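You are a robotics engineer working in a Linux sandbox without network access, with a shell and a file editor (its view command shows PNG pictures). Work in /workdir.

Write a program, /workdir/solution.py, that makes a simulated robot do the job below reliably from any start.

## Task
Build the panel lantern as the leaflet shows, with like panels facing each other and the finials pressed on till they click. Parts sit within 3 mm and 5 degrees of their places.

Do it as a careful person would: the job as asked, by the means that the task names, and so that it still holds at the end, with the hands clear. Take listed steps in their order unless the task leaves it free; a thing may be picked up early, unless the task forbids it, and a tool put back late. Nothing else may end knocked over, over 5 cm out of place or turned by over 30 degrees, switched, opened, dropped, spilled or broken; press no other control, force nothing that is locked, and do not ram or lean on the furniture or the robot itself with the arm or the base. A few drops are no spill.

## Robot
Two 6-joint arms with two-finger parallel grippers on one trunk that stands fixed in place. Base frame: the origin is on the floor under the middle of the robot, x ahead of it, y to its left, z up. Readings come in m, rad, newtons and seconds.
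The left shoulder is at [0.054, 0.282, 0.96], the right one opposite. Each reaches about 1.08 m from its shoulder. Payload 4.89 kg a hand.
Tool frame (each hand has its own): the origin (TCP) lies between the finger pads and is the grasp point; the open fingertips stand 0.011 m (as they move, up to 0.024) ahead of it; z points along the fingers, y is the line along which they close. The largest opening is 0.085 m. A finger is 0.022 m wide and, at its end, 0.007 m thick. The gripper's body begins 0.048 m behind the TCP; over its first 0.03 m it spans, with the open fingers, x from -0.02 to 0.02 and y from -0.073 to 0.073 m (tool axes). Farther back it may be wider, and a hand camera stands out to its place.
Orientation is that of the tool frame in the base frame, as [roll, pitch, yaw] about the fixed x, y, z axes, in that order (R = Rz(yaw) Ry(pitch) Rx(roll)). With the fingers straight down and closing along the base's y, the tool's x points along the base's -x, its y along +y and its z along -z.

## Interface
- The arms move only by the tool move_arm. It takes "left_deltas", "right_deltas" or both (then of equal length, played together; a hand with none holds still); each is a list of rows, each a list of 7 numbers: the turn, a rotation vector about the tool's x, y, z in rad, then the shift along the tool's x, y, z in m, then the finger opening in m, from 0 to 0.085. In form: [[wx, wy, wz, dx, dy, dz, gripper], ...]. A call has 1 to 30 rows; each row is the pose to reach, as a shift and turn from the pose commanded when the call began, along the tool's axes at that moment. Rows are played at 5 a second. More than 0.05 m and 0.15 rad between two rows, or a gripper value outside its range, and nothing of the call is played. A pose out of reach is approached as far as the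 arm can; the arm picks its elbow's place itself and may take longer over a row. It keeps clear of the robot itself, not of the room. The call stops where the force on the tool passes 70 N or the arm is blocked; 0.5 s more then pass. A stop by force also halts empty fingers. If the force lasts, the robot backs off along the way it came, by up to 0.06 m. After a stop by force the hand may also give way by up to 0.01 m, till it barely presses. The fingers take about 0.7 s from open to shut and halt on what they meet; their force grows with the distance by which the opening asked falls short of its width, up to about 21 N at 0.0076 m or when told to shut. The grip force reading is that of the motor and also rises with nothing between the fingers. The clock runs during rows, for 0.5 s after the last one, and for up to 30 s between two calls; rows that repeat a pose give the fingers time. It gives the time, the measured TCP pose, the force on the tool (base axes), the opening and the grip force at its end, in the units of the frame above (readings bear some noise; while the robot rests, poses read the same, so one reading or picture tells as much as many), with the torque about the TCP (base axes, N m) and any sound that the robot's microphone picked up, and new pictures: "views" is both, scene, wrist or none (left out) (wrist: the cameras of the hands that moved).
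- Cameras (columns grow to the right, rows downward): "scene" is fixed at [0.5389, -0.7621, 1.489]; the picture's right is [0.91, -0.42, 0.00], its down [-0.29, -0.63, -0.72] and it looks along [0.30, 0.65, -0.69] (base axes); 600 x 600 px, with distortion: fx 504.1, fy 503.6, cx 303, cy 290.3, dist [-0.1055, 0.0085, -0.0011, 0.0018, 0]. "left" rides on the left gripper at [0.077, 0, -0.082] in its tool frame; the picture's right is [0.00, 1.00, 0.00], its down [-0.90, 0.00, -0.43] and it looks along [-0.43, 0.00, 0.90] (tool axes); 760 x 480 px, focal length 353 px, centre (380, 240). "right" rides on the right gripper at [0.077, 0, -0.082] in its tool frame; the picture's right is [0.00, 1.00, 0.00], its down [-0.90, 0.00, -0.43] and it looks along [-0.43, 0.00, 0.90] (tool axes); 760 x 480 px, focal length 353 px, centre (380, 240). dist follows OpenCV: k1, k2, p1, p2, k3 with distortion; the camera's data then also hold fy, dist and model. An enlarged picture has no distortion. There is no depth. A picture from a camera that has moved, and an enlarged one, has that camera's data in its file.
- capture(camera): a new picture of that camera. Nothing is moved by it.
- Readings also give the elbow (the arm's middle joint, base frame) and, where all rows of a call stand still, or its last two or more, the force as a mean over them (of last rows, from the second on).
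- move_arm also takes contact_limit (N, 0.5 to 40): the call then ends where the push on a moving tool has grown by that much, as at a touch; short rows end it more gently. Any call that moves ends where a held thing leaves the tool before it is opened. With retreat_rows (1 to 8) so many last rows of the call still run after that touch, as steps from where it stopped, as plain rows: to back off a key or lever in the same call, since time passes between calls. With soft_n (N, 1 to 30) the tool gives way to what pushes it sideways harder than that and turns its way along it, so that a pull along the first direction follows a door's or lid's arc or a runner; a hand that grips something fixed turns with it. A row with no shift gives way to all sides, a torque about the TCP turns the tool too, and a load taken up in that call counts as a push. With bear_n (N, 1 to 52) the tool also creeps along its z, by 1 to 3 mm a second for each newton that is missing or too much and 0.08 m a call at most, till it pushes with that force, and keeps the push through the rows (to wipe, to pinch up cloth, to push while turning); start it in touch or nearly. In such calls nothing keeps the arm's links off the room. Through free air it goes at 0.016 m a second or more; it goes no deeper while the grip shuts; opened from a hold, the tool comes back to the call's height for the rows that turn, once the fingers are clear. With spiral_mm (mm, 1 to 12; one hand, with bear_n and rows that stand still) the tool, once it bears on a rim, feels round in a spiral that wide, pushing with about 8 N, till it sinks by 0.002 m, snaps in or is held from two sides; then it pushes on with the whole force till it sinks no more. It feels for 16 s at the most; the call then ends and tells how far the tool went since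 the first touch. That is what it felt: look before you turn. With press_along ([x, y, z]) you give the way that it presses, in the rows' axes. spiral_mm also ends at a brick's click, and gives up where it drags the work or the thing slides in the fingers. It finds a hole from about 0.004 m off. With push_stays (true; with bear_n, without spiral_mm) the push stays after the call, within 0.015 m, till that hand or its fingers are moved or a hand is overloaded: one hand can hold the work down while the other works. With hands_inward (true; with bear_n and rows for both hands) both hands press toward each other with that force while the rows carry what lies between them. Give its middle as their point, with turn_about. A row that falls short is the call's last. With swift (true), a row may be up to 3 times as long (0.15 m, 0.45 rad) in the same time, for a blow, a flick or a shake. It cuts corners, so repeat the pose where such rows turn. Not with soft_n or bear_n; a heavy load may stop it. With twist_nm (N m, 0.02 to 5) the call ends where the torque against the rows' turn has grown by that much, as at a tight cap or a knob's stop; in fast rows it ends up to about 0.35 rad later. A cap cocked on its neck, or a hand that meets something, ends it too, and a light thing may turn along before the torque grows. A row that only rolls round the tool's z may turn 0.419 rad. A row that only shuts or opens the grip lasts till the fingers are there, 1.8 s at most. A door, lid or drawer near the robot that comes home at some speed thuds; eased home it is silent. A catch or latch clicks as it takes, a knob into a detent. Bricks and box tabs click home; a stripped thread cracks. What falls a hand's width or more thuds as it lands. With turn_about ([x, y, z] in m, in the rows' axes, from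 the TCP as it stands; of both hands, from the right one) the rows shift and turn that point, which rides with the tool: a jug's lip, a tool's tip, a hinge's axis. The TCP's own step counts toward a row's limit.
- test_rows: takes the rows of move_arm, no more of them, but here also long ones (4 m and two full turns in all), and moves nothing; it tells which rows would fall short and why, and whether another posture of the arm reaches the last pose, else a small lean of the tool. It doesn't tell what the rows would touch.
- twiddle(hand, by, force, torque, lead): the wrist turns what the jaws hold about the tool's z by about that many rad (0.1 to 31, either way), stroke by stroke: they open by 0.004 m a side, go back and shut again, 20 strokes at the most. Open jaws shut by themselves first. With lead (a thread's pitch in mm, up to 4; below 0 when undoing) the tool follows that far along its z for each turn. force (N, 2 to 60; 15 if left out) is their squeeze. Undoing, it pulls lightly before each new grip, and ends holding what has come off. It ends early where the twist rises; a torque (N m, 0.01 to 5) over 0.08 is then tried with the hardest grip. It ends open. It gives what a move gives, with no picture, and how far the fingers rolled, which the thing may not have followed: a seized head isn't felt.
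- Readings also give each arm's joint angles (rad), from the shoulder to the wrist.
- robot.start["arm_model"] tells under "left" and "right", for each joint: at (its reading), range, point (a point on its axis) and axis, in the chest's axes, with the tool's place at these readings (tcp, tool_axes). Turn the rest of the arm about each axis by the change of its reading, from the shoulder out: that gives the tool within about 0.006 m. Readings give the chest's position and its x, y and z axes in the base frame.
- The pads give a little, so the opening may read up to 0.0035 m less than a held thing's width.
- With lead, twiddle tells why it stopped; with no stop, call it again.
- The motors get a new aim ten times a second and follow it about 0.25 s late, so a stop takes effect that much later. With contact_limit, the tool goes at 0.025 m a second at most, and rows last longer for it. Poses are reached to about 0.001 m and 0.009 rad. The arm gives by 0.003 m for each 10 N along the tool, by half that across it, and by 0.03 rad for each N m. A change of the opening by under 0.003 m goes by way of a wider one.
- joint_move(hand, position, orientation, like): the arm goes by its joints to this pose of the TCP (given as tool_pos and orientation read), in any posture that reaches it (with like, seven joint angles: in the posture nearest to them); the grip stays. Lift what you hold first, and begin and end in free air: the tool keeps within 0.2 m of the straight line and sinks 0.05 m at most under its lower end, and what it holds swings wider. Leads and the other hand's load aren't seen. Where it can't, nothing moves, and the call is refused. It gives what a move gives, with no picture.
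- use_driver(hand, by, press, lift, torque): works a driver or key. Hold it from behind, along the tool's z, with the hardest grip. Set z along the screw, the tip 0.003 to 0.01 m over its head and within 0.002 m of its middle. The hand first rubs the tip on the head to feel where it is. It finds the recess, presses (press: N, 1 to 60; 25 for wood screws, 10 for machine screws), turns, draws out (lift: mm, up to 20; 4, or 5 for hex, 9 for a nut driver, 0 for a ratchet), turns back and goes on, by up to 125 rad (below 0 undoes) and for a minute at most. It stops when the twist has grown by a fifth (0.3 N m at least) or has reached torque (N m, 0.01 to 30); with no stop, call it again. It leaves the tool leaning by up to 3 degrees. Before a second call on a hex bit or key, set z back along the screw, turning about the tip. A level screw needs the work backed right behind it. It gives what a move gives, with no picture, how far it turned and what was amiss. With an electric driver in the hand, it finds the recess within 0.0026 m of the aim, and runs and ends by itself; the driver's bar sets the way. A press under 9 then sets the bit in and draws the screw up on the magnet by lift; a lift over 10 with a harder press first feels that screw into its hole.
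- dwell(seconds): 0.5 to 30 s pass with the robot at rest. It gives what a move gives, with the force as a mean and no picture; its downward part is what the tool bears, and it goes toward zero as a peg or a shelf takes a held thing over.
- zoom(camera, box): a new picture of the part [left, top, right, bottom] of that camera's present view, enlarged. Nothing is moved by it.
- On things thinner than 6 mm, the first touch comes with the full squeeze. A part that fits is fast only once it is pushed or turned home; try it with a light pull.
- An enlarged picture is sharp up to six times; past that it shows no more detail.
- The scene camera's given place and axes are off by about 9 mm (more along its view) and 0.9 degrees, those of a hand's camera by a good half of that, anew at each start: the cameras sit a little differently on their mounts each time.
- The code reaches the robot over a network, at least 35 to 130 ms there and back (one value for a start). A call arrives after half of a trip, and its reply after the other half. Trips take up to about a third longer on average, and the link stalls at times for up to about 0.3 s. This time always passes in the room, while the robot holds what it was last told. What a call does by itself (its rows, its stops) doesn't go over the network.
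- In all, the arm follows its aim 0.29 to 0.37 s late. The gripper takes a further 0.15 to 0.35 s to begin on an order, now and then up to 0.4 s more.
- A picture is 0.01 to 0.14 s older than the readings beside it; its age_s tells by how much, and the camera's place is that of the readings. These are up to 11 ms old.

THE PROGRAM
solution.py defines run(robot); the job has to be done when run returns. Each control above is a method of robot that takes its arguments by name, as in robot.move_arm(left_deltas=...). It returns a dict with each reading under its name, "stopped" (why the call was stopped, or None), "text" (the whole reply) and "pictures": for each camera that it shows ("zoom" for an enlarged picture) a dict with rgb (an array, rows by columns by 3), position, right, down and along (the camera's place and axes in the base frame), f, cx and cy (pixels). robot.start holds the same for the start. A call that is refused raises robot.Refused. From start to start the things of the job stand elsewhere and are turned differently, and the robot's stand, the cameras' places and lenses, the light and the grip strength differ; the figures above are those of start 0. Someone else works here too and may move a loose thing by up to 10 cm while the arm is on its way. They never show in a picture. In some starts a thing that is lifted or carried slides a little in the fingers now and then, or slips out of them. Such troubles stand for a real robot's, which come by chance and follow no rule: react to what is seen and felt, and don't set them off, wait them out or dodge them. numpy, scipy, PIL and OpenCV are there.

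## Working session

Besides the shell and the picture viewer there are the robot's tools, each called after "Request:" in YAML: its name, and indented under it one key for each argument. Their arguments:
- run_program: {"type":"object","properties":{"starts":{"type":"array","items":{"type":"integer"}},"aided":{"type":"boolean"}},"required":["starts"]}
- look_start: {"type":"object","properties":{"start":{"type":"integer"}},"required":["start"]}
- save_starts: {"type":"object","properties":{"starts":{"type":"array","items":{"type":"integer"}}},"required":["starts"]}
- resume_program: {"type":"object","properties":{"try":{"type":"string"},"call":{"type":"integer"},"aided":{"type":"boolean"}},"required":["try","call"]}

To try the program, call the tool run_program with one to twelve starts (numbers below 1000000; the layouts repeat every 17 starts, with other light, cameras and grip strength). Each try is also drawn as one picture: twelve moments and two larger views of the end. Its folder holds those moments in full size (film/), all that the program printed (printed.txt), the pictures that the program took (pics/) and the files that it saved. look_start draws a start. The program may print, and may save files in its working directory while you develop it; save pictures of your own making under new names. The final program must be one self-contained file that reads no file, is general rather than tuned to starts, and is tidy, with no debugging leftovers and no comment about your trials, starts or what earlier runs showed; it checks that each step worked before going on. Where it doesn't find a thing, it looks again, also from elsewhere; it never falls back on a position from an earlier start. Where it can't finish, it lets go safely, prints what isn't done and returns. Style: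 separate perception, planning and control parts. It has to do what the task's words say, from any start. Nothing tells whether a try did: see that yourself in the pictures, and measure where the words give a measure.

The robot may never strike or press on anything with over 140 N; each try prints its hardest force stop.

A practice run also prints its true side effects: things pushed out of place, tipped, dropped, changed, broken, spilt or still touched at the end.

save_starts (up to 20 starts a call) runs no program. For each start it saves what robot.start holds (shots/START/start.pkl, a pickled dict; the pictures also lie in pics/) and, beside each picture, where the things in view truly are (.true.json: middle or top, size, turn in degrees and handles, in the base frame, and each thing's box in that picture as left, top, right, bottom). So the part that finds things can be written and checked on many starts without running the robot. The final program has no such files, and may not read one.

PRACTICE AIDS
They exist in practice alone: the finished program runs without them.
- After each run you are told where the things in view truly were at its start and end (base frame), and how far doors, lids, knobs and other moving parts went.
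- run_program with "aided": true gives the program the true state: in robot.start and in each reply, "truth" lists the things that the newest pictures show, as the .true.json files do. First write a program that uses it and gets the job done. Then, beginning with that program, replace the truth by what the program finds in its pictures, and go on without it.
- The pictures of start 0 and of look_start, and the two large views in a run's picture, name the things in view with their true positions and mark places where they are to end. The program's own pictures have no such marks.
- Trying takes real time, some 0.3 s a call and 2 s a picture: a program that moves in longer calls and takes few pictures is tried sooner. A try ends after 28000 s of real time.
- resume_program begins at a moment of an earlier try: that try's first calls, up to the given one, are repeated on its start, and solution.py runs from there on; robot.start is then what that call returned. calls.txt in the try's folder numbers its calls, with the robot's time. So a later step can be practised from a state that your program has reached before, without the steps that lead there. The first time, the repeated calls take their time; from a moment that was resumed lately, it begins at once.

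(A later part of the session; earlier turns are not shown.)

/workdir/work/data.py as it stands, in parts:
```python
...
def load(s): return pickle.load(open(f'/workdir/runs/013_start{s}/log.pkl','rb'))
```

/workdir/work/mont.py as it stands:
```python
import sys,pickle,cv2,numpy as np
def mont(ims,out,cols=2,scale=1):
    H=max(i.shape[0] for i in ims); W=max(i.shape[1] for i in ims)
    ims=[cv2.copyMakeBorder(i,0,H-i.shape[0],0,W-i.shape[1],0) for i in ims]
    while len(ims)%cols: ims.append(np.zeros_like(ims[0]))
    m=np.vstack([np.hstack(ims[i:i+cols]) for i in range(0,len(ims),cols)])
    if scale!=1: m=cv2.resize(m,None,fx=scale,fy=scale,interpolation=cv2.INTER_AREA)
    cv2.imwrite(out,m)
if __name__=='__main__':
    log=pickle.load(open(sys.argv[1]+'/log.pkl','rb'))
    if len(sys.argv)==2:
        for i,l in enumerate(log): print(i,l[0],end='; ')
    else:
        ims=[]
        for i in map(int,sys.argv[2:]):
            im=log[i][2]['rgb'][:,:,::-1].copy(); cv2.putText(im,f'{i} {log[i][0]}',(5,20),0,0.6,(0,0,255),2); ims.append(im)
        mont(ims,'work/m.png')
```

Request:
run_program:
  starts: [400,401,402,403,404,405,406,407,408,409,410,411]
  aided: false

```text
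start 400: the program ran to its end; ended at 1051 s after 432 calls; force stops 0; side effects: none; picture: runs/036_start400/film.png
truly, at the start (base frame, m): battery candle middle [0.64, 0.196, 0.761], turned -70.0 degrees; opal chimney middle [0.735, -0.205, 0.789], turned 87.0 degrees; grooved post middle [0.719, 0.2, 0.835], turned -90.0 degrees; grooved post middle [0.784, 0.2, 0.835], turned -90.0 degrees; grooved post middle [0.849, 0.2, 0.835], turned -90.0 degrees; grooved post middle [0.914, 0.2, 0.835], turned -90.0 degrees; fabric panel middle [0.85, 0.09, 0.811], turned -90.0 degrees; fabric panel middle [0.718, 0.09, 0.812], turned -90.0 degrees; fabric panel middle [0.915, 0.09, 0.811], turned -90.0 degrees; fabric panel middle [0.785, 0.09, 0.811], turned -90.0 degrees; crown frame middle [0.864, -0.3, 0.769], turned -90.0 degrees; opal diffuser middle [0.937, -0.514, 0.765], turned -46.0 degrees; finial middle [0.653, -0.167, 0.75], turned 93.0 degrees; finial middle [0.765, -0.542, 0.752], turned -90.0 degrees; finial middle [0.728, -0.044, 0.764], turned 47.0 degrees; finial middle [0.732, -0.122, 0.764], turned 51.0 degrees
truly, at the end (base frame, m): battery candle middle [0.869, -0.1, 0.799], turned -86.0 degrees; grooved post middle [0.927, -0.158, 0.839], turned -91.0 degrees; grooved post middle [0.927, -0.042, 0.839], turned -90.0 degrees; grooved post middle [0.811, -0.158, 0.839], turned 180.0 degrees; grooved post middle [0.811, -0.043, 0.839], turned 180.0 degrees; fabric panel middle [0.927, -0.1, 0.837], turned -90.0 degrees; fabric panel middle [0.869, -0.158, 0.837], turned -180.0 degrees; fabric panel middle [0.811, -0.1, 0.837], turned -90.0 degrees; fabric panel middle [0.869, -0.043, 0.837], turned 0.0 degrees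; crown frame middle [0.869, -0.1, 0.903], turned -90.0 degrees; opal diffuser middle [0.869, -0.099, 0.916], turned 0.0 degrees; finial middle [0.927, -0.158, 0.921], turned -102.0 degrees; finial middle [0.811, -0.158, 0.921], turned -179.0 degrees; finial middle [0.927, -0.042, 0.921], turned 32.0 degrees; finial middle [0.811, -0.043, 0.921], turned 36.0 degrees
Trying again: the finial slipped out of the fingers.
The lantern is built.

start 401: the program ran to its end; ended at 938 s after 389 calls; force stops 0; side effects: none; picture: runs/036_start401/film.png
truly, at the start (base frame, m): battery candle middle [0.679, -0.248, 0.773], turned -93.0 degrees; opal chimney middle [0.643, -0.184, 0.783], turned 84.0 degrees; grooved post middle [0.719, 0.3, 0.835], turned -90.0 degrees; grooved post middle [0.784, 0.3, 0.835], turned -90.0 degrees; grooved post middle [0.849, 0.3, 0.835], turned -90.0 degrees; grooved post middle [0.914, 0.3, 0.835], turned -90.0 degrees; fabric panel middle [0.85, 0.19, 0.811], turned -90.0 degrees; fabric panel middle [0.718, 0.19, 0.811], turned -90.0 degrees; fabric panel middle [0.915, 0.19, 0.811], turned -90.0 degrees; fabric panel middle [0.785, 0.19, 0.811], turned -90.0 degrees; crown frame middle [0.864, -0.2, 0.769], turned -90.0 degrees; opal diffuser middle [0.864, -0.444, 0.761], turned -124.0 degrees; finial middle [0.624, 0.039, 0.752], turned -138.0 degrees; finial middle [0.744, -0.282, 0.764], turned -43.0 degrees; finial middle [0.703, -0.107, 0.764], turned 33.0 degrees; finial middle [0.956, -0.313, 0.764], turned -151.0 degrees
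truly, at the end (base frame, m): opal chimney middle [0.868, 0.0, 0.815], turned 99.0 degrees; grooved post middle [0.811, -0.058, 0.839], turned 180.0 degrees; grooved post middle [0.927, 0.057, 0.839], turned -90.0 degrees; grooved post middle [0.927, -0.058, 0.839], turned 0.0 degrees; grooved post middle [0.811, 0.057, 0.839], turned -91.0 degrees; fabric panel middle [0.811, 0.0, 0.837], turned -90.0 degrees; fabric panel middle [0.868, -0.059, 0.837], turned 180.0 degrees; fabric panel middle [0.926, -0.001, 0.837], turned -90.0 degrees; fabric panel middle [0.869, 0.057, 0.837], turned 0.0 degrees; crown frame middle [0.868, 0.0, 0.903], turned -90.0 degrees; opal diffuser middle [0.868, 0.0, 0.915], turned -90.0 degrees; finial middle [0.927, 0.057, 0.921], turned -92.0 degrees; finial middle [0.927, -0.058, 0.921], turned -13.0 degrees; finial middle [0.811, 0.057, 0.921], turned 18.0 degrees; finial middle [0.811, -0.058, 0.921], turned -126.0 degrees
The lantern is built.

start 402: the program ran to its end; ended at 974 s after 405 calls; force stops 0; side effects: none; picture: runs/036_start402/film.png
truly, at the start (base frame, m): battery candle middle [0.728, 0.165, 0.773], turned 179.0 degrees; opal chimney middle [0.783, -0.402, 0.789], turned 144.0 degrees; grooved post middle [0.769, 0.3, 0.835], turned -90.0 degrees; grooved post middle [0.834, 0.3, 0.835], turned -90.0 degrees; grooved post middle [0.899, 0.3, 0.835], turned -90.0 degrees; grooved post middle [0.964, 0.3, 0.835], turned -90.0 degrees; fabric panel middle [0.9, 0.19, 0.811], turned -90.0 degrees; fabric panel middle [0.768, 0.19, 0.811], turned -90.0 degrees; fabric panel middle [0.965, 0.19, 0.811], turned -90.0 degrees; fabric panel middle [0.835, 0.19, 0.811], turned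 -90.0 degrees; crown frame middle [0.914, -0.2, 0.769], turned -90.0 degrees; opal diffuser middle [0.953, -0.425, 0.763], turned -20.0 degrees; finial middle [0.687, -0.198, 0.752], turned 103.0 degrees; finial middle [0.792, -0.182, 0.764], turned -22.0 degrees; finial middle [0.701, -0.124, 0.752], turned 104.0 degrees; finial middle [0.729, -0.041, 0.764], turned -91.0 degrees
truly, at the end (base frame, m): battery candle middle [0.919, 0.0, 0.799], turned 163.0 degrees; grooved post middle [0.977, -0.058, 0.839], turned -91.0 degrees; grooved post middle [0.977, 0.057, 0.839], turned -90.0 degrees; grooved post middle [0.861, -0.058, 0.839], turned -90.0 degrees; grooved post middle [0.861, 0.057, 0.839], turned -90.0 degrees; fabric panel middle [0.977, -0.001, 0.837], turned -90.0 degrees; fabric panel middle [0.919, -0.058, 0.837], turned -180.0 degrees; fabric panel middle [0.861, 0.0, 0.837], turned -90.0 degrees; fabric panel middle [0.92, 0.057, 0.837], turned 0.0 degrees; crown frame middle [0.919, -0.001, 0.903], turned -90.0 degrees; opal diffuser middle [0.918, -0.001, 0.915], turned 0.0 degrees; finial middle [0.977, -0.058, 0.921], turned -47.0 degrees; finial middle [0.861, 0.057, 0.921], turned -22.0 degrees; finial middle [0.861, -0.058, 0.921], turned 119.0 degrees; finial middle [0.977, 0.057, 0.921], turned -76.0 degrees
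The lantern is built.

start 403: the program ran to its end; ended at 1048 s after 418 calls; force stops 0; side effects: none; picture: runs/036_start403/film.png
truly, at the start (base frame, m): battery candle middle [0.638, 0.03, 0.761], turned 67.0 degrees; opal chimney middle [0.646, -0.436, 0.766], turned -52.0 degrees; grooved post middle [0.719, 0.3, 0.835], turned -90.0 degrees; grooved post middle [0.784, 0.3, 0.835], turned -90.0 degrees; grooved post middle [0.849, 0.3, 0.835], turned -90.0 degrees; grooved post middle [0.914, 0.3, 0.835], turned -90.0 degrees; fabric panel middle [0.85, 0.19, 0.811], turned -90.0 degrees; fabric panel middle [0.718, 0.19, 0.812], turned -90.0 degrees; fabric panel middle [0.915, 0.19, 0.811], turned -90.0 degrees; fabric panel middle [0.785, 0.19, 0.811], turned -90.0 degrees; crown frame middle [0.864, -0.2, 0.769], turned -90.0 degrees; opal diffuser middle [0.878, -0.406, 0.765], turned -146.0 degrees; finial middle [0.733, -0.142, 0.764], turned 25.0 degrees; finial middle [0.813, 0.13, 0.764], turned -7.0 degrees; finial middle [0.641, -0.07, 0.752], turned 167.0 degrees; finial middle [0.655, -0.292, 0.75], turned -92.0 degrees
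truly, at the end (base frame, m): battery candle middle [0.869, -0.001, 0.799], turned 83.0 degrees; grooved post middle [0.811, -0.058, 0.839], turned -180.0 degrees; grooved post middle [0.927, 0.057, 0.839], turned -90.0 degrees; grooved post middle [0.927, -0.059, 0.839], turned -1.0 degrees; grooved post middle [0.811, 0.058, 0.839], turned -91.0 degrees; fabric panel middle [0.811, 0.0, 0.837], turned -90.0 degrees; fabric panel middle [0.869, -0.058, 0.837], turned 180.0 degrees; fabric panel middle [0.927, -0.001, 0.837], turned -90.0 degrees; fabric panel middle [0.869, 0.057, 0.837], turned 0.0 degrees; crown frame middle [0.868, 0.0, 0.903], turned -90.0 degrees; opal diffuser middle [0.868, 0.0, 0.915], turned -90.0 degrees; finial middle [0.927, -0.059, 0.921], turned -4.0 degrees; finial middle [0.927, 0.057, 0.921], turned -112.0 degrees; finial middle [0.811, 0.058, 0.921], turned 168.0 degrees; finial middle [0.811, -0.058, 0.921], turned 144.0 degrees
The lantern is built.

start 404: the program ran to its end; ended at 1086 s after 455 calls; force stops 0; side effects: none; picture: runs/036_start404/film.png
truly, at the start (base frame, m): battery candle middle [0.646, -0.052, 0.761], turned -105.0 degrees; opal chimney middle [0.688, -0.384, 0.789], turned 94.0 degrees; grooved post middle [0.719, 0.25, 0.835], turned -90.0 degrees; grooved post middle [0.784, 0.25, 0.835], turned -90.0 degrees; grooved post middle [0.849, 0.25, 0.835], turned -90.0 degrees; grooved post middle [0.914, 0.25, 0.835], turned -90.0 degrees; fabric panel middle [0.85, 0.14, 0.811], turned -90.0 degrees; fabric panel middle [0.718, 0.14, 0.811], turned -90.0 degrees; fabric panel middle [0.915, 0.14, 0.811], turned -90.0 degrees; fabric panel middle [0.785, 0.14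, 0.811], turned -90.0 degrees; crown frame middle [0.864, -0.25, 0.769], turned -90.0 degrees; opal diffuser middle [0.867, -0.492, 0.761], turned -45.0 degrees; finial middle [0.809, 0.062, 0.764], turned 165.0 degrees; finial middle [0.7, -0.452, 0.764], turned 138.0 degrees; finial middle [0.727, -0.498, 0.752], turned -131.0 degrees; finial middle [0.763, -0.132, 0.764], turned -114.0 degrees
truly, at the end (base frame, m): grooved post middle [0.927, -0.108, 0.839], turned -90.0 degrees; grooved post middle [0.927, 0.007, 0.839], turned -90.0 degrees; grooved post middle [0.811, -0.108, 0.839], turned -90.0 degrees; grooved post middle [0.811, 0.008, 0.839], turned -90.0 degrees; fabric panel middle [0.927, -0.05, 0.837], turned -90.0 degrees; fabric panel middle [0.869, -0.108, 0.837], turned -180.0 degrees; fabric panel middle [0.811, -0.05, 0.837], turned -90.0 degrees; fabric panel middle [0.869, 0.007, 0.837], turned 0.0 degrees; crown frame middle [0.869, -0.05, 0.903], turned -90.0 degrees; opal diffuser middle [0.87, -0.05, 0.915], turned 0.0 degrees; finial middle [0.927, 0.007, 0.921], turned 89.0 degrees; finial middle [0.811, -0.108, 0.921], turned 154.0 degrees; finial middle [0.927, -0.108, 0.921], turned -160.0 degrees; finial middle [0.811, 0.008, 0.921], turned -128.0 degrees
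The lantern is built.

start 405: the program ran to its end; ended at 992 s after 415 calls; force stops 0; side effects: none; picture: runs/036_start405/film.png
truly, at the start (base frame, m): battery candle middle [0.742, -0.186, 0.773], turned 158.0 degrees; opal chimney middle [0.675, -0.299, 0.789], turned 82.0 degrees; grooved post middle [0.719, 0.35, 0.835], turned -90.0 degrees; grooved post middle [0.784, 0.35, 0.835], turned -90.0 degrees; grooved post middle [0.849, 0.35, 0.835], turned -90.0 degrees; grooved post middle [0.914, 0.35, 0.835], turned -90.0 degrees; fabric panel middle [0.85, 0.24, 0.811], turned -90.0 degrees; fabric panel middle [0.718, 0.24, 0.811], turned -90.0 degrees; fabric panel middle [0.915, 0.24, 0.811], turned -90.0 degrees; fabric panel middle [0.785, 0.24, 0.811], turned -90.0 degrees; crown frame middle [0.864, -0.15, 0.769], turned -90.0 degrees; opal diffuser middle [0.831, -0.312, 0.765], turned -25.0 degrees; finial middle [0.717, -0.355, 0.764], turned 151.0 degrees; finial middle [0.756, -0.05, 0.764], turned -147.0 degrees; finial middle [0.663, -0.041, 0.752], turned -81.0 degrees; finial middle [0.988, -0.174, 0.752], turned -107.0 degrees
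truly, at the end (base frame, m): battery candle middle [0.869, 0.05, 0.799], turned -172.0 degrees; grooved post middle [0.927, -0.009, 0.839], turned -90.0 degrees; grooved post middle [0.811, -0.008, 0.839], turned 180.0 degrees; grooved post middle [0.927, 0.107, 0.839], turned -90.0 degrees; grooved post middle [0.811, 0.108, 0.839], turned -90.0 degrees; fabric panel middle [0.811, 0.05, 0.837], turned -90.0 degrees; fabric panel middle [0.869, 0.108, 0.837], turned 0.0 degrees; fabric panel middle [0.927, 0.049, 0.837], turned -90.0 degrees; fabric panel middle [0.869, -0.009, 0.837], turned 0.0 degrees; crown frame middle [0.869, 0.049, 0.903], turned -90.0 degrees; opal diffuser middle [0.87, 0.05, 0.915], turned 0.0 degrees; finial middle [0.927, -0.009, 0.921], turned 161.0 degrees; finial middle [0.927, 0.107, 0.921], turned -101.0 degrees; finial middle [0.811, -0.008, 0.921], turned -36.0 degrees; finial middle [0.811, 0.108, 0.921], turned -108.0 degrees
Trying again: the finial is not where it was.
The lantern is built.

start 406: the program ran to its end; ended at 1000 s after 410 calls; force stops 0; side effects: none; picture: runs/036_start406/film.png
truly, at the start (base frame, m): battery candle middle [0.723, 0.143, 0.773], turned 55.0 degrees; opal chimney middle [0.71, -0.435, 0.766], turned -9.0 degrees; grooved post middle [0.719, 0.35, 0.835], turned -90.0 degrees; grooved post middle [0.784, 0.35, 0.835], turned -90.0 degrees; grooved post middle [0.849, 0.35, 0.835], turned -90.0 degrees; grooved post middle [0.914, 0.35, 0.835], turned -90.0 degrees; fabric panel middle [0.85, 0.24, 0.811], turned -90.0 degrees; fabric panel middle [0.718, 0.24, 0.811], turned -90.0 degrees; fabric panel middle [0.915, 0.24, 0.811], turned -90.0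 degrees; fabric panel middle [0.785, 0.24, 0.811], turned -90.0 degrees; crown frame middle [0.864, -0.15, 0.769], turned -90.0 degrees; opal diffuser middle [0.832, -0.373, 0.763], turned -10.0 degrees; finial middle [0.849, 0.164, 0.764], turned -4.0 degrees; finial middle [0.922, -0.301, 0.764], turned -15.0 degrees; finial middle [0.752, -0.287, 0.764], turned 9.0 degrees; finial middle [0.693, -0.026, 0.764], turned -75.0 degrees
truly, at the end (base frame, m): battery candle middle [0.869, 0.049, 0.799], turned 40.0 degrees; grooved post middle [0.927, -0.008, 0.839], turned -91.0 degrees; grooved post middle [0.811, -0.008, 0.839], turned -91.0 degrees; grooved post middle [0.811, 0.108, 0.839], turned -90.0 degrees; fabric panel middle [0.927, 0.049, 0.837], turned -90.0 degrees; fabric panel middle [0.869, 0.107, 0.837], turned 0.0 degrees; fabric panel middle [0.811, 0.05, 0.837], turned -91.0 degrees; fabric panel middle [0.869, -0.008, 0.837], turned 0.0 degrees; crown frame middle [0.869, 0.049, 0.903], turned -90.0 degrees; opal diffuser middle [0.87, 0.048, 0.915], turned 0.0 degrees; finial middle [0.927, 0.107, 0.921], turned -81.0 degrees; finial middle [0.811, -0.008, 0.921], turned 14.0 degrees; finial middle [0.927, -0.008, 0.921], turned -21.0 degrees; finial middle [0.811, 0.108, 0.921], turned -60.0 degrees
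The lantern is built.

start 407: the program ran to its end; ended at 953 s after 386 calls; force stops 0; side effects: none; picture: runs/036_start407/film.png
truly, at the start (base frame, m): battery candle middle [0.653, -0.121, 0.767], turned -167.0 degrees; opal chimney middle [0.819, -0.342, 0.782], turned -180.0 degrees; grooved post middle [0.719, 0.4, 0.835], turned -90.0 degrees; grooved post middle [0.784, 0.4, 0.835], turned -90.0 degrees; grooved post middle [0.849, 0.4, 0.835], turned -90.0 degrees; grooved post middle [0.914, 0.4, 0.835], turned -90.0 degrees; fabric panel middle [0.85, 0.29, 0.811], turned -90.0 degrees; fabric panel middle [0.718, 0.29, 0.811], turned -90.0 degrees; fabric panel middle [0.915, 0.29, 0.811], turned -90.0 degrees; fabric panel middle [0.785, 0.29, 0.811], turned -90.0 degrees; crown frame middle [0.864, -0.1, 0.769], turned -90.0 degrees; opal diffuser middle [0.703, -0.295, 0.765], turned -95.0 degrees; finial middle [0.641, -0.057, 0.752], turned -17.0 degrees; finial middle [0.742, 0.116, 0.764], turned -127.0 degrees; finial middle [0.68, 0.142, 0.764], turned -85.0 degrees; finial middle [0.658, -0.203, 0.752], turned 102.0 degrees
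truly, at the end (base frame, m): grooved post middle [0.811, 0.042, 0.839], turned -90.0 degrees; grooved post middle [0.927, 0.041, 0.839], turned -90.0 degrees; grooved post middle [0.811, 0.158, 0.839], turned -90.0 degrees; grooved post middle [0.927, 0.157, 0.839], turned -90.0 degrees; fabric panel middle [0.927, 0.099, 0.837], turned -90.0 degrees; fabric panel middle [0.869, 0.157, 0.837], turned 0.0 degrees; fabric panel middle [0.811, 0.1, 0.837], turned -90.0 degrees; fabric panel middle [0.869, 0.041, 0.837], turned 0.0 degrees; crown frame middle [0.869, 0.1, 0.903], turned -90.0 degrees; opal diffuser middle [0.869, 0.1, 0.915], turned -90.0 degrees; finial middle [0.927, 0.041, 0.921], turned -2.0 degrees; finial middle [0.927, 0.157, 0.921], turned -97.0 degrees; finial middle [0.811, 0.158, 0.921], turned -85.0 degrees; finial middle [0.811, 0.042, 0.921], turned 146.0 degrees
The lantern is built.

start 408: the program ran to its end; ended at 970 s after 397 calls; force stops 0; side effects: none; picture: runs/036_start408/film.png
truly, at the start (base frame, m): battery candle middle [0.705, 0.177, 0.767], turned 114.0 degrees; opal chimney middle [0.707, -0.474, 0.765], turned 162.0 degrees; grooved post middle [0.769, 0.3, 0.835], turned -90.0 degrees; grooved post middle [0.834, 0.3, 0.835], turned -90.0 degrees; grooved post middle [0.899, 0.3, 0.835], turned -90.0 degrees; grooved post middle [0.964, 0.3, 0.835], turned -90.0 degrees; fabric panel middle [0.9, 0.19, 0.811], turned -90.0 degrees; fabric panel middle [0.768, 0.19, 0.812], turned -90.0 degrees; fabric panel middle [0.965, 0.19, 0.811], turned -90.0 degrees; fabric panel middle [0.835, 0.19, 0.811], turned -90.0 degrees; crown frame middle [0.914, -0.2, 0.769], turned -90.0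 degrees; opal diffuser middle [0.895, -0.451, 0.76], turned 117.0 degrees; finial middle [0.728, -0.346, 0.764], turned -95.0 degrees; finial middle [0.766, -0.036, 0.764], turned 123.0 degrees; finial middle [0.841, -0.338, 0.764], turned 104.0 degrees; finial middle [0.91, -0.319, 0.764], turned -122.0 degrees
truly, at the end (base frame, m): battery candle middle [0.919, 0.0, 0.799], turned 118.0 degrees; grooved post middle [0.977, -0.058, 0.839], turned -91.0 degrees; grooved post middle [0.977, 0.057, 0.839], turned -90.0 degrees; grooved post middle [0.861, -0.058, 0.839], turned -89.0 degrees; grooved post middle [0.861, 0.058, 0.839], turned -90.0 degrees; fabric panel middle [0.977, 0.0, 0.837], turned -90.0 degrees; fabric panel middle [0.919, -0.058, 0.837], turned 180.0 degrees; fabric panel middle [0.861, 0.0, 0.837], turned -90.0 degrees; fabric panel middle [0.92, 0.058, 0.837], turned 0.0 degrees; crown frame middle [0.919, -0.001, 0.903], turned -90.0 degrees; opal diffuser middle [0.92, 0.0, 0.915], turned 180.0 degrees; finial middle [0.861, 0.058, 0.921], turned -80.0 degrees; finial middle [0.977, 0.057, 0.921], turned 94.0 degrees; finial middle [0.861, -0.058, 0.921], turned 119.0 degrees; finial middle [0.977, -0.058, 0.921], turned 132.0 degrees
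The lantern is built.

start 409: the program ran to its end; ended at 962 s after 392 calls; force stops 0; side effects: none; picture: runs/036_start409/film.png
truly, at the start (base frame, m): battery candle middle [0.655, -0.078, 0.767], turned -30.0 degrees; opal chimney middle [0.682, -0.307, 0.789], turned 22.0 degrees; grooved post middle [0.719, 0.3, 0.835], turned -90.0 degrees; grooved post middle [0.784, 0.3, 0.835], turned -90.0 degrees; grooved post middle [0.849, 0.3, 0.835], turned -90.0 degrees; grooved post middle [0.914, 0.3, 0.835], turned -90.0 degrees; fabric panel middle [0.85, 0.19, 0.811], turned -90.0 degrees; fabric panel middle [0.718, 0.19, 0.811], turned -90.0 degrees; fabric panel middle [0.915, 0.19, 0.811], turned -90.0 degrees; fabric panel middle [0.785, 0.19, 0.811], turned -90.0 degrees; crown frame middle [0.864, -0.2, 0.769], turned -90.0 degrees; opal diffuser middle [0.745, -0.403, 0.765], turned 4.0 degrees; finial middle [0.761, 0.05, 0.764], turned -164.0 degrees; finial middle [0.738, -0.255, 0.764], turned 95.0 degrees; finial middle [0.726, 0.067, 0.764], turned -92.0 degrees; finial middle [1.019, -0.271, 0.75], turned -17.0 degrees
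truly, at the end (base frame, m): grooved post middle [0.811, -0.058, 0.839], turned -180.0 degrees; grooved post middle [0.927, 0.058, 0.839], turned -90.0 degrees; grooved post middle [0.927, -0.059, 0.839], turned 0.0 degrees; grooved post middle [0.811, 0.058, 0.839], turned -90.0 degrees; fabric panel middle [0.811, 0.0, 0.837], turned -90.0 degrees; fabric panel middle [0.869, -0.058, 0.837], turned 180.0 degrees; fabric panel middle [0.926, -0.001, 0.837], turned -90.0 degrees; fabric panel middle [0.869, 0.058, 0.837], turned 0.0 degrees; crown frame middle [0.869, 0.0, 0.903], turned -90.0 degrees; opal diffuser middle [0.869, 0.0, 0.915], turned 0.0 degrees; finial middle [0.811, 0.058, 0.921], turned -179.0 degrees; finial middle [0.927, -0.059, 0.921], turned 63.0 degrees; finial middle [0.927, 0.058, 0.921], turned -46.0 degrees; finial middle [0.811, -0.058, 0.921], turned 100.0 degrees
The lantern is built.

start 410: the program ran to its end; ended at 952 s after 390 calls; force stops 0; side effects: none; picture: runs/036_start410/film.png
truly, at the start (base frame, m): battery candle middle [0.733, 0.083, 0.773], turned -112.0 degrees; opal chimney middle [0.637, -0.428, 0.765], turned 134.0 degrees; grooved post middle [0.719, 0.3, 0.835], turned -90.0 degrees; grooved post middle [0.784, 0.3, 0.835], turned -90.0 degrees; grooved post middle [0.849, 0.3, 0.835], turned -90.0 degrees; grooved post middle [0.914, 0.3, 0.835], turned -90.0 degrees; fabric panel middle [0.85, 0.19, 0.811], turned -90.0 degrees; fabric panel middle [0.718, 0.19, 0.812], turned -90.0 degrees; fabric panel middle [0.915, 0.19, 0.811], turned -90.0 degrees; fabric panel middle [0.785, 0.19, 0.811], turned -90.0 degrees; crown frame middle [0.864, -0.2, 0.769], turned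 -90.0 degrees; opal diffuser middle [0.922, -0.368, 0.765], turned 150.0 degrees; finial middle [0.646, 0.233, 0.752], turned 104.0 degrees; finial middle [0.641, 0.01, 0.752], turned 45.0 degrees; finial middle [0.628, -0.377, 0.752], turned -39.0 degrees; finial middle [0.77, -0.362, 0.764], turned -45.0 degrees
truly, at the end (base frame, m): battery candle middle [0.868, -0.001, 0.799], turned -112.0 degrees; grooved post middle [0.811, -0.058, 0.839], turned -180.0 degrees; grooved post middle [0.927, 0.057, 0.839], turned -90.0 degrees; grooved post middle [0.927, -0.058, 0.839], turned 0.0 degrees; grooved post middle [0.811, 0.058, 0.839], turned -89.0 degrees; fabric panel middle [0.811, 0.0, 0.837], turned -90.0 degrees; fabric panel middle [0.869, -0.058, 0.837], turned -180.0 degrees; fabric panel middle [0.927, -0.001, 0.837], turned -90.0 degrees; fabric panel middle [0.869, 0.057, 0.837], turned 0.0 degrees; crown frame middle [0.868, 0.0, 0.903], turned -90.0 degrees; opal diffuser middle [0.869, 0.0, 0.915], turned 179.0 degrees; finial middle [0.811, 0.057, 0.921], turned 79.0 degrees; finial middle [0.927, 0.057, 0.921], turned 90.0 degrees; finial middle [0.811, -0.058, 0.921], turned -9.0 degrees; finial middle [0.927, -0.058, 0.921], turned -60.0 degrees
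The lantern is built.

start 411: the program ran to its end; ended at 960 s after 384 calls; force stops 0; side effects: none; picture: runs/036_start411/film.png
truly, at the start (base frame, m): battery candle middle [0.648, 0.114, 0.761], turned 158.0 degrees; opal chimney middle [0.646, -0.18, 0.777], turned -52.0 degrees; grooved post middle [0.719, 0.35, 0.835], turned -90.0 degrees; grooved post middle [0.784, 0.35, 0.835], turned -90.0 degrees; grooved post middle [0.849, 0.35, 0.835], turned -90.0 degrees; grooved post middle [0.914, 0.35, 0.835], turned -90.0 degrees; fabric panel middle [0.85, 0.24, 0.811], turned -90.0 degrees; fabric panel middle [0.718, 0.24, 0.812], turned -90.0 degrees; fabric panel middle [0.915, 0.24, 0.811], turned -90.0 degrees; fabric panel middle [0.785, 0.24, 0.811], turned -90.0 degrees; crown frame middle [0.864, -0.15, 0.769], turned -90.0 degrees; opal diffuser middle [0.891, -0.32, 0.765], turned -38.0 degrees; finial middle [0.685, 0.046, 0.764], turned 169.0 degrees; finial middle [0.684, -0.006, 0.764], turned 146.0 degrees; finial middle [0.688, -0.288, 0.764], turned 56.0 degrees; finial middle [0.733, -0.262, 0.764], turned -112.0 degrees
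truly, at the end (base frame, m): battery candle middle [0.869, 0.049, 0.799], turned 158.0 degrees; grooved post middle [0.927, -0.009, 0.839], turned -90.0 degrees; grooved post middle [0.811, -0.008, 0.839], turned -90.0 degrees; grooved post middle [0.927, 0.107, 0.839], turned -90.0 degrees; grooved post middle [0.811, 0.108, 0.839], turned -91.0 degrees; fabric panel middle [0.811, 0.05, 0.837], turned -90.0 degrees; fabric panel middle [0.87, 0.107, 0.837], turned 0.0 degrees; fabric panel middle [0.927, 0.049, 0.837], turned -90.0 degrees; fabric panel middle [0.868, -0.009, 0.837], turned 0.0 degrees; crown frame middle [0.869, 0.049, 0.903], turned -90.0 degrees; opal diffuser middle [0.868, 0.049, 0.915], turned 0.0 degrees; finial middle [0.927, 0.107, 0.921], turned -145.0 degrees; finial middle [0.811, 0.108, 0.921], turned 160.0 degrees; finial middle [0.811, -0.008, 0.921], turned 87.0 degrees; finial middle [0.927, -0.009, 0.921], turned -141.0 degrees
The lantern is built.
```

```bash
cd /workdir; ls runs/036_start400 runs/036_start400/film; python3 -c "
import cv2; print(cv2.imread('runs/036_start400/film.png').shape)"; cat runs/036_start400/calls.txt | tail -3 | cut -c1-200
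```

```text
runs/036_start400:
calls.txt
film
film.png
pics
printed.txt
solution.py

runs/036_start400/film:
00_0s.png
01_61s.png
02_94s.png
03_139s.png
04_201s.png
05_251s.png
06_354s.png
07_446s.png
08_619s.png
09_850s.png
10_945s.png
11_1051s.png
(1000, 1280, 3)
430 1039.0 s zoom
431 1045.6 s move_arm
432 1051.0 s move_arm
```

View /workdir/runs/036_start400/film.png

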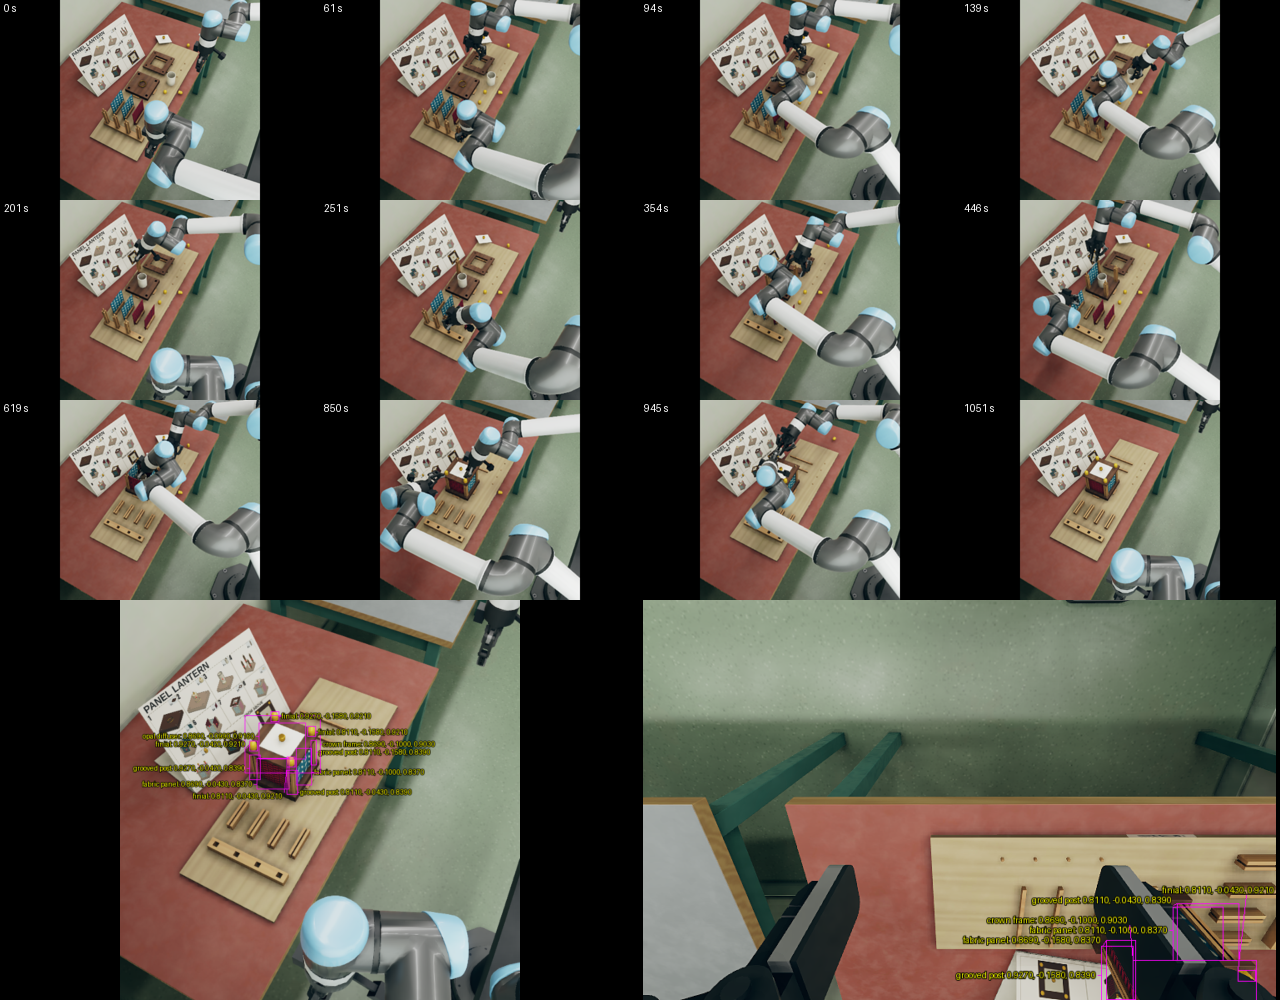

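```bash
cd /workdir/work; ls ../runs/036_start400/pics | head -5; ls ../runs/036_start400/pics | wc -l; cat ../runs/036_start400/pics/$(ls ../runs/036_start400/pics | grep json | tail -1)
```

```text
000_left.json
000_left.png
000_right.json
000_right.png
000_scene.json
242
{"position": [0.8929, -0.3136, 1.1544], "right": [0.6875, -0.4992, -0.5274], "down": [-0.7043, -0.6354, -0.3167], "along": [-0.177, 0.5892, -0.7883], "f": 588.3, "cx": 337.5, "cy": 310.0, "age_s": 0.046}
```

```bash
cd /workdir/work; cat > ends.py <<'E'
import sys,glob,cv2,json,numpy as np
from mont import mont
ims=[]
for d in sorted(glob.glob('/workdir/runs/'+sys.argv[1])):
    # the picture that shows most blue AND red inside a zoom aimed at the lantern, before the diffuser closes it
    P=sorted(glob.glob(d+'/pics/*zoom*.png')); best=None
    for p in P[len(P)//2:-22]:
        c=json.load(open(p[:-4]+'.json')); im=cv2.imread(p).astype(int); b,g,r=im[...,0],im[...,1],im[...,2]
        blue=((b>r*1.6)&(b>60)).mean(); red=((r>g*2.2)&(r>50)&(b>g)).mean(); s=min(blue,red)*(-c['along'][2])**3
        if best is None or s>best[0]: best=(s,p)
    im=cv2.resize(cv2.imread(best[1]),None,fx=.42,fy=.42,interpolation=cv2.INTER_AREA); cv2.putText(im,d[-3:],(4,18),0,.6,(0,0,255),2)
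    e=cv2.imread(sorted(glob.glob(d+'/film/*.png'))[-1]); e=cv2.resize(e,(im.shape[0],im.shape[0]),interpolation=cv2.INTER_AREA)
    ims.append(np.hstack([im,e]))
mont(ims,'m.png',3)
E
python3 ends.py '036*'
```

```text
(no output)
```

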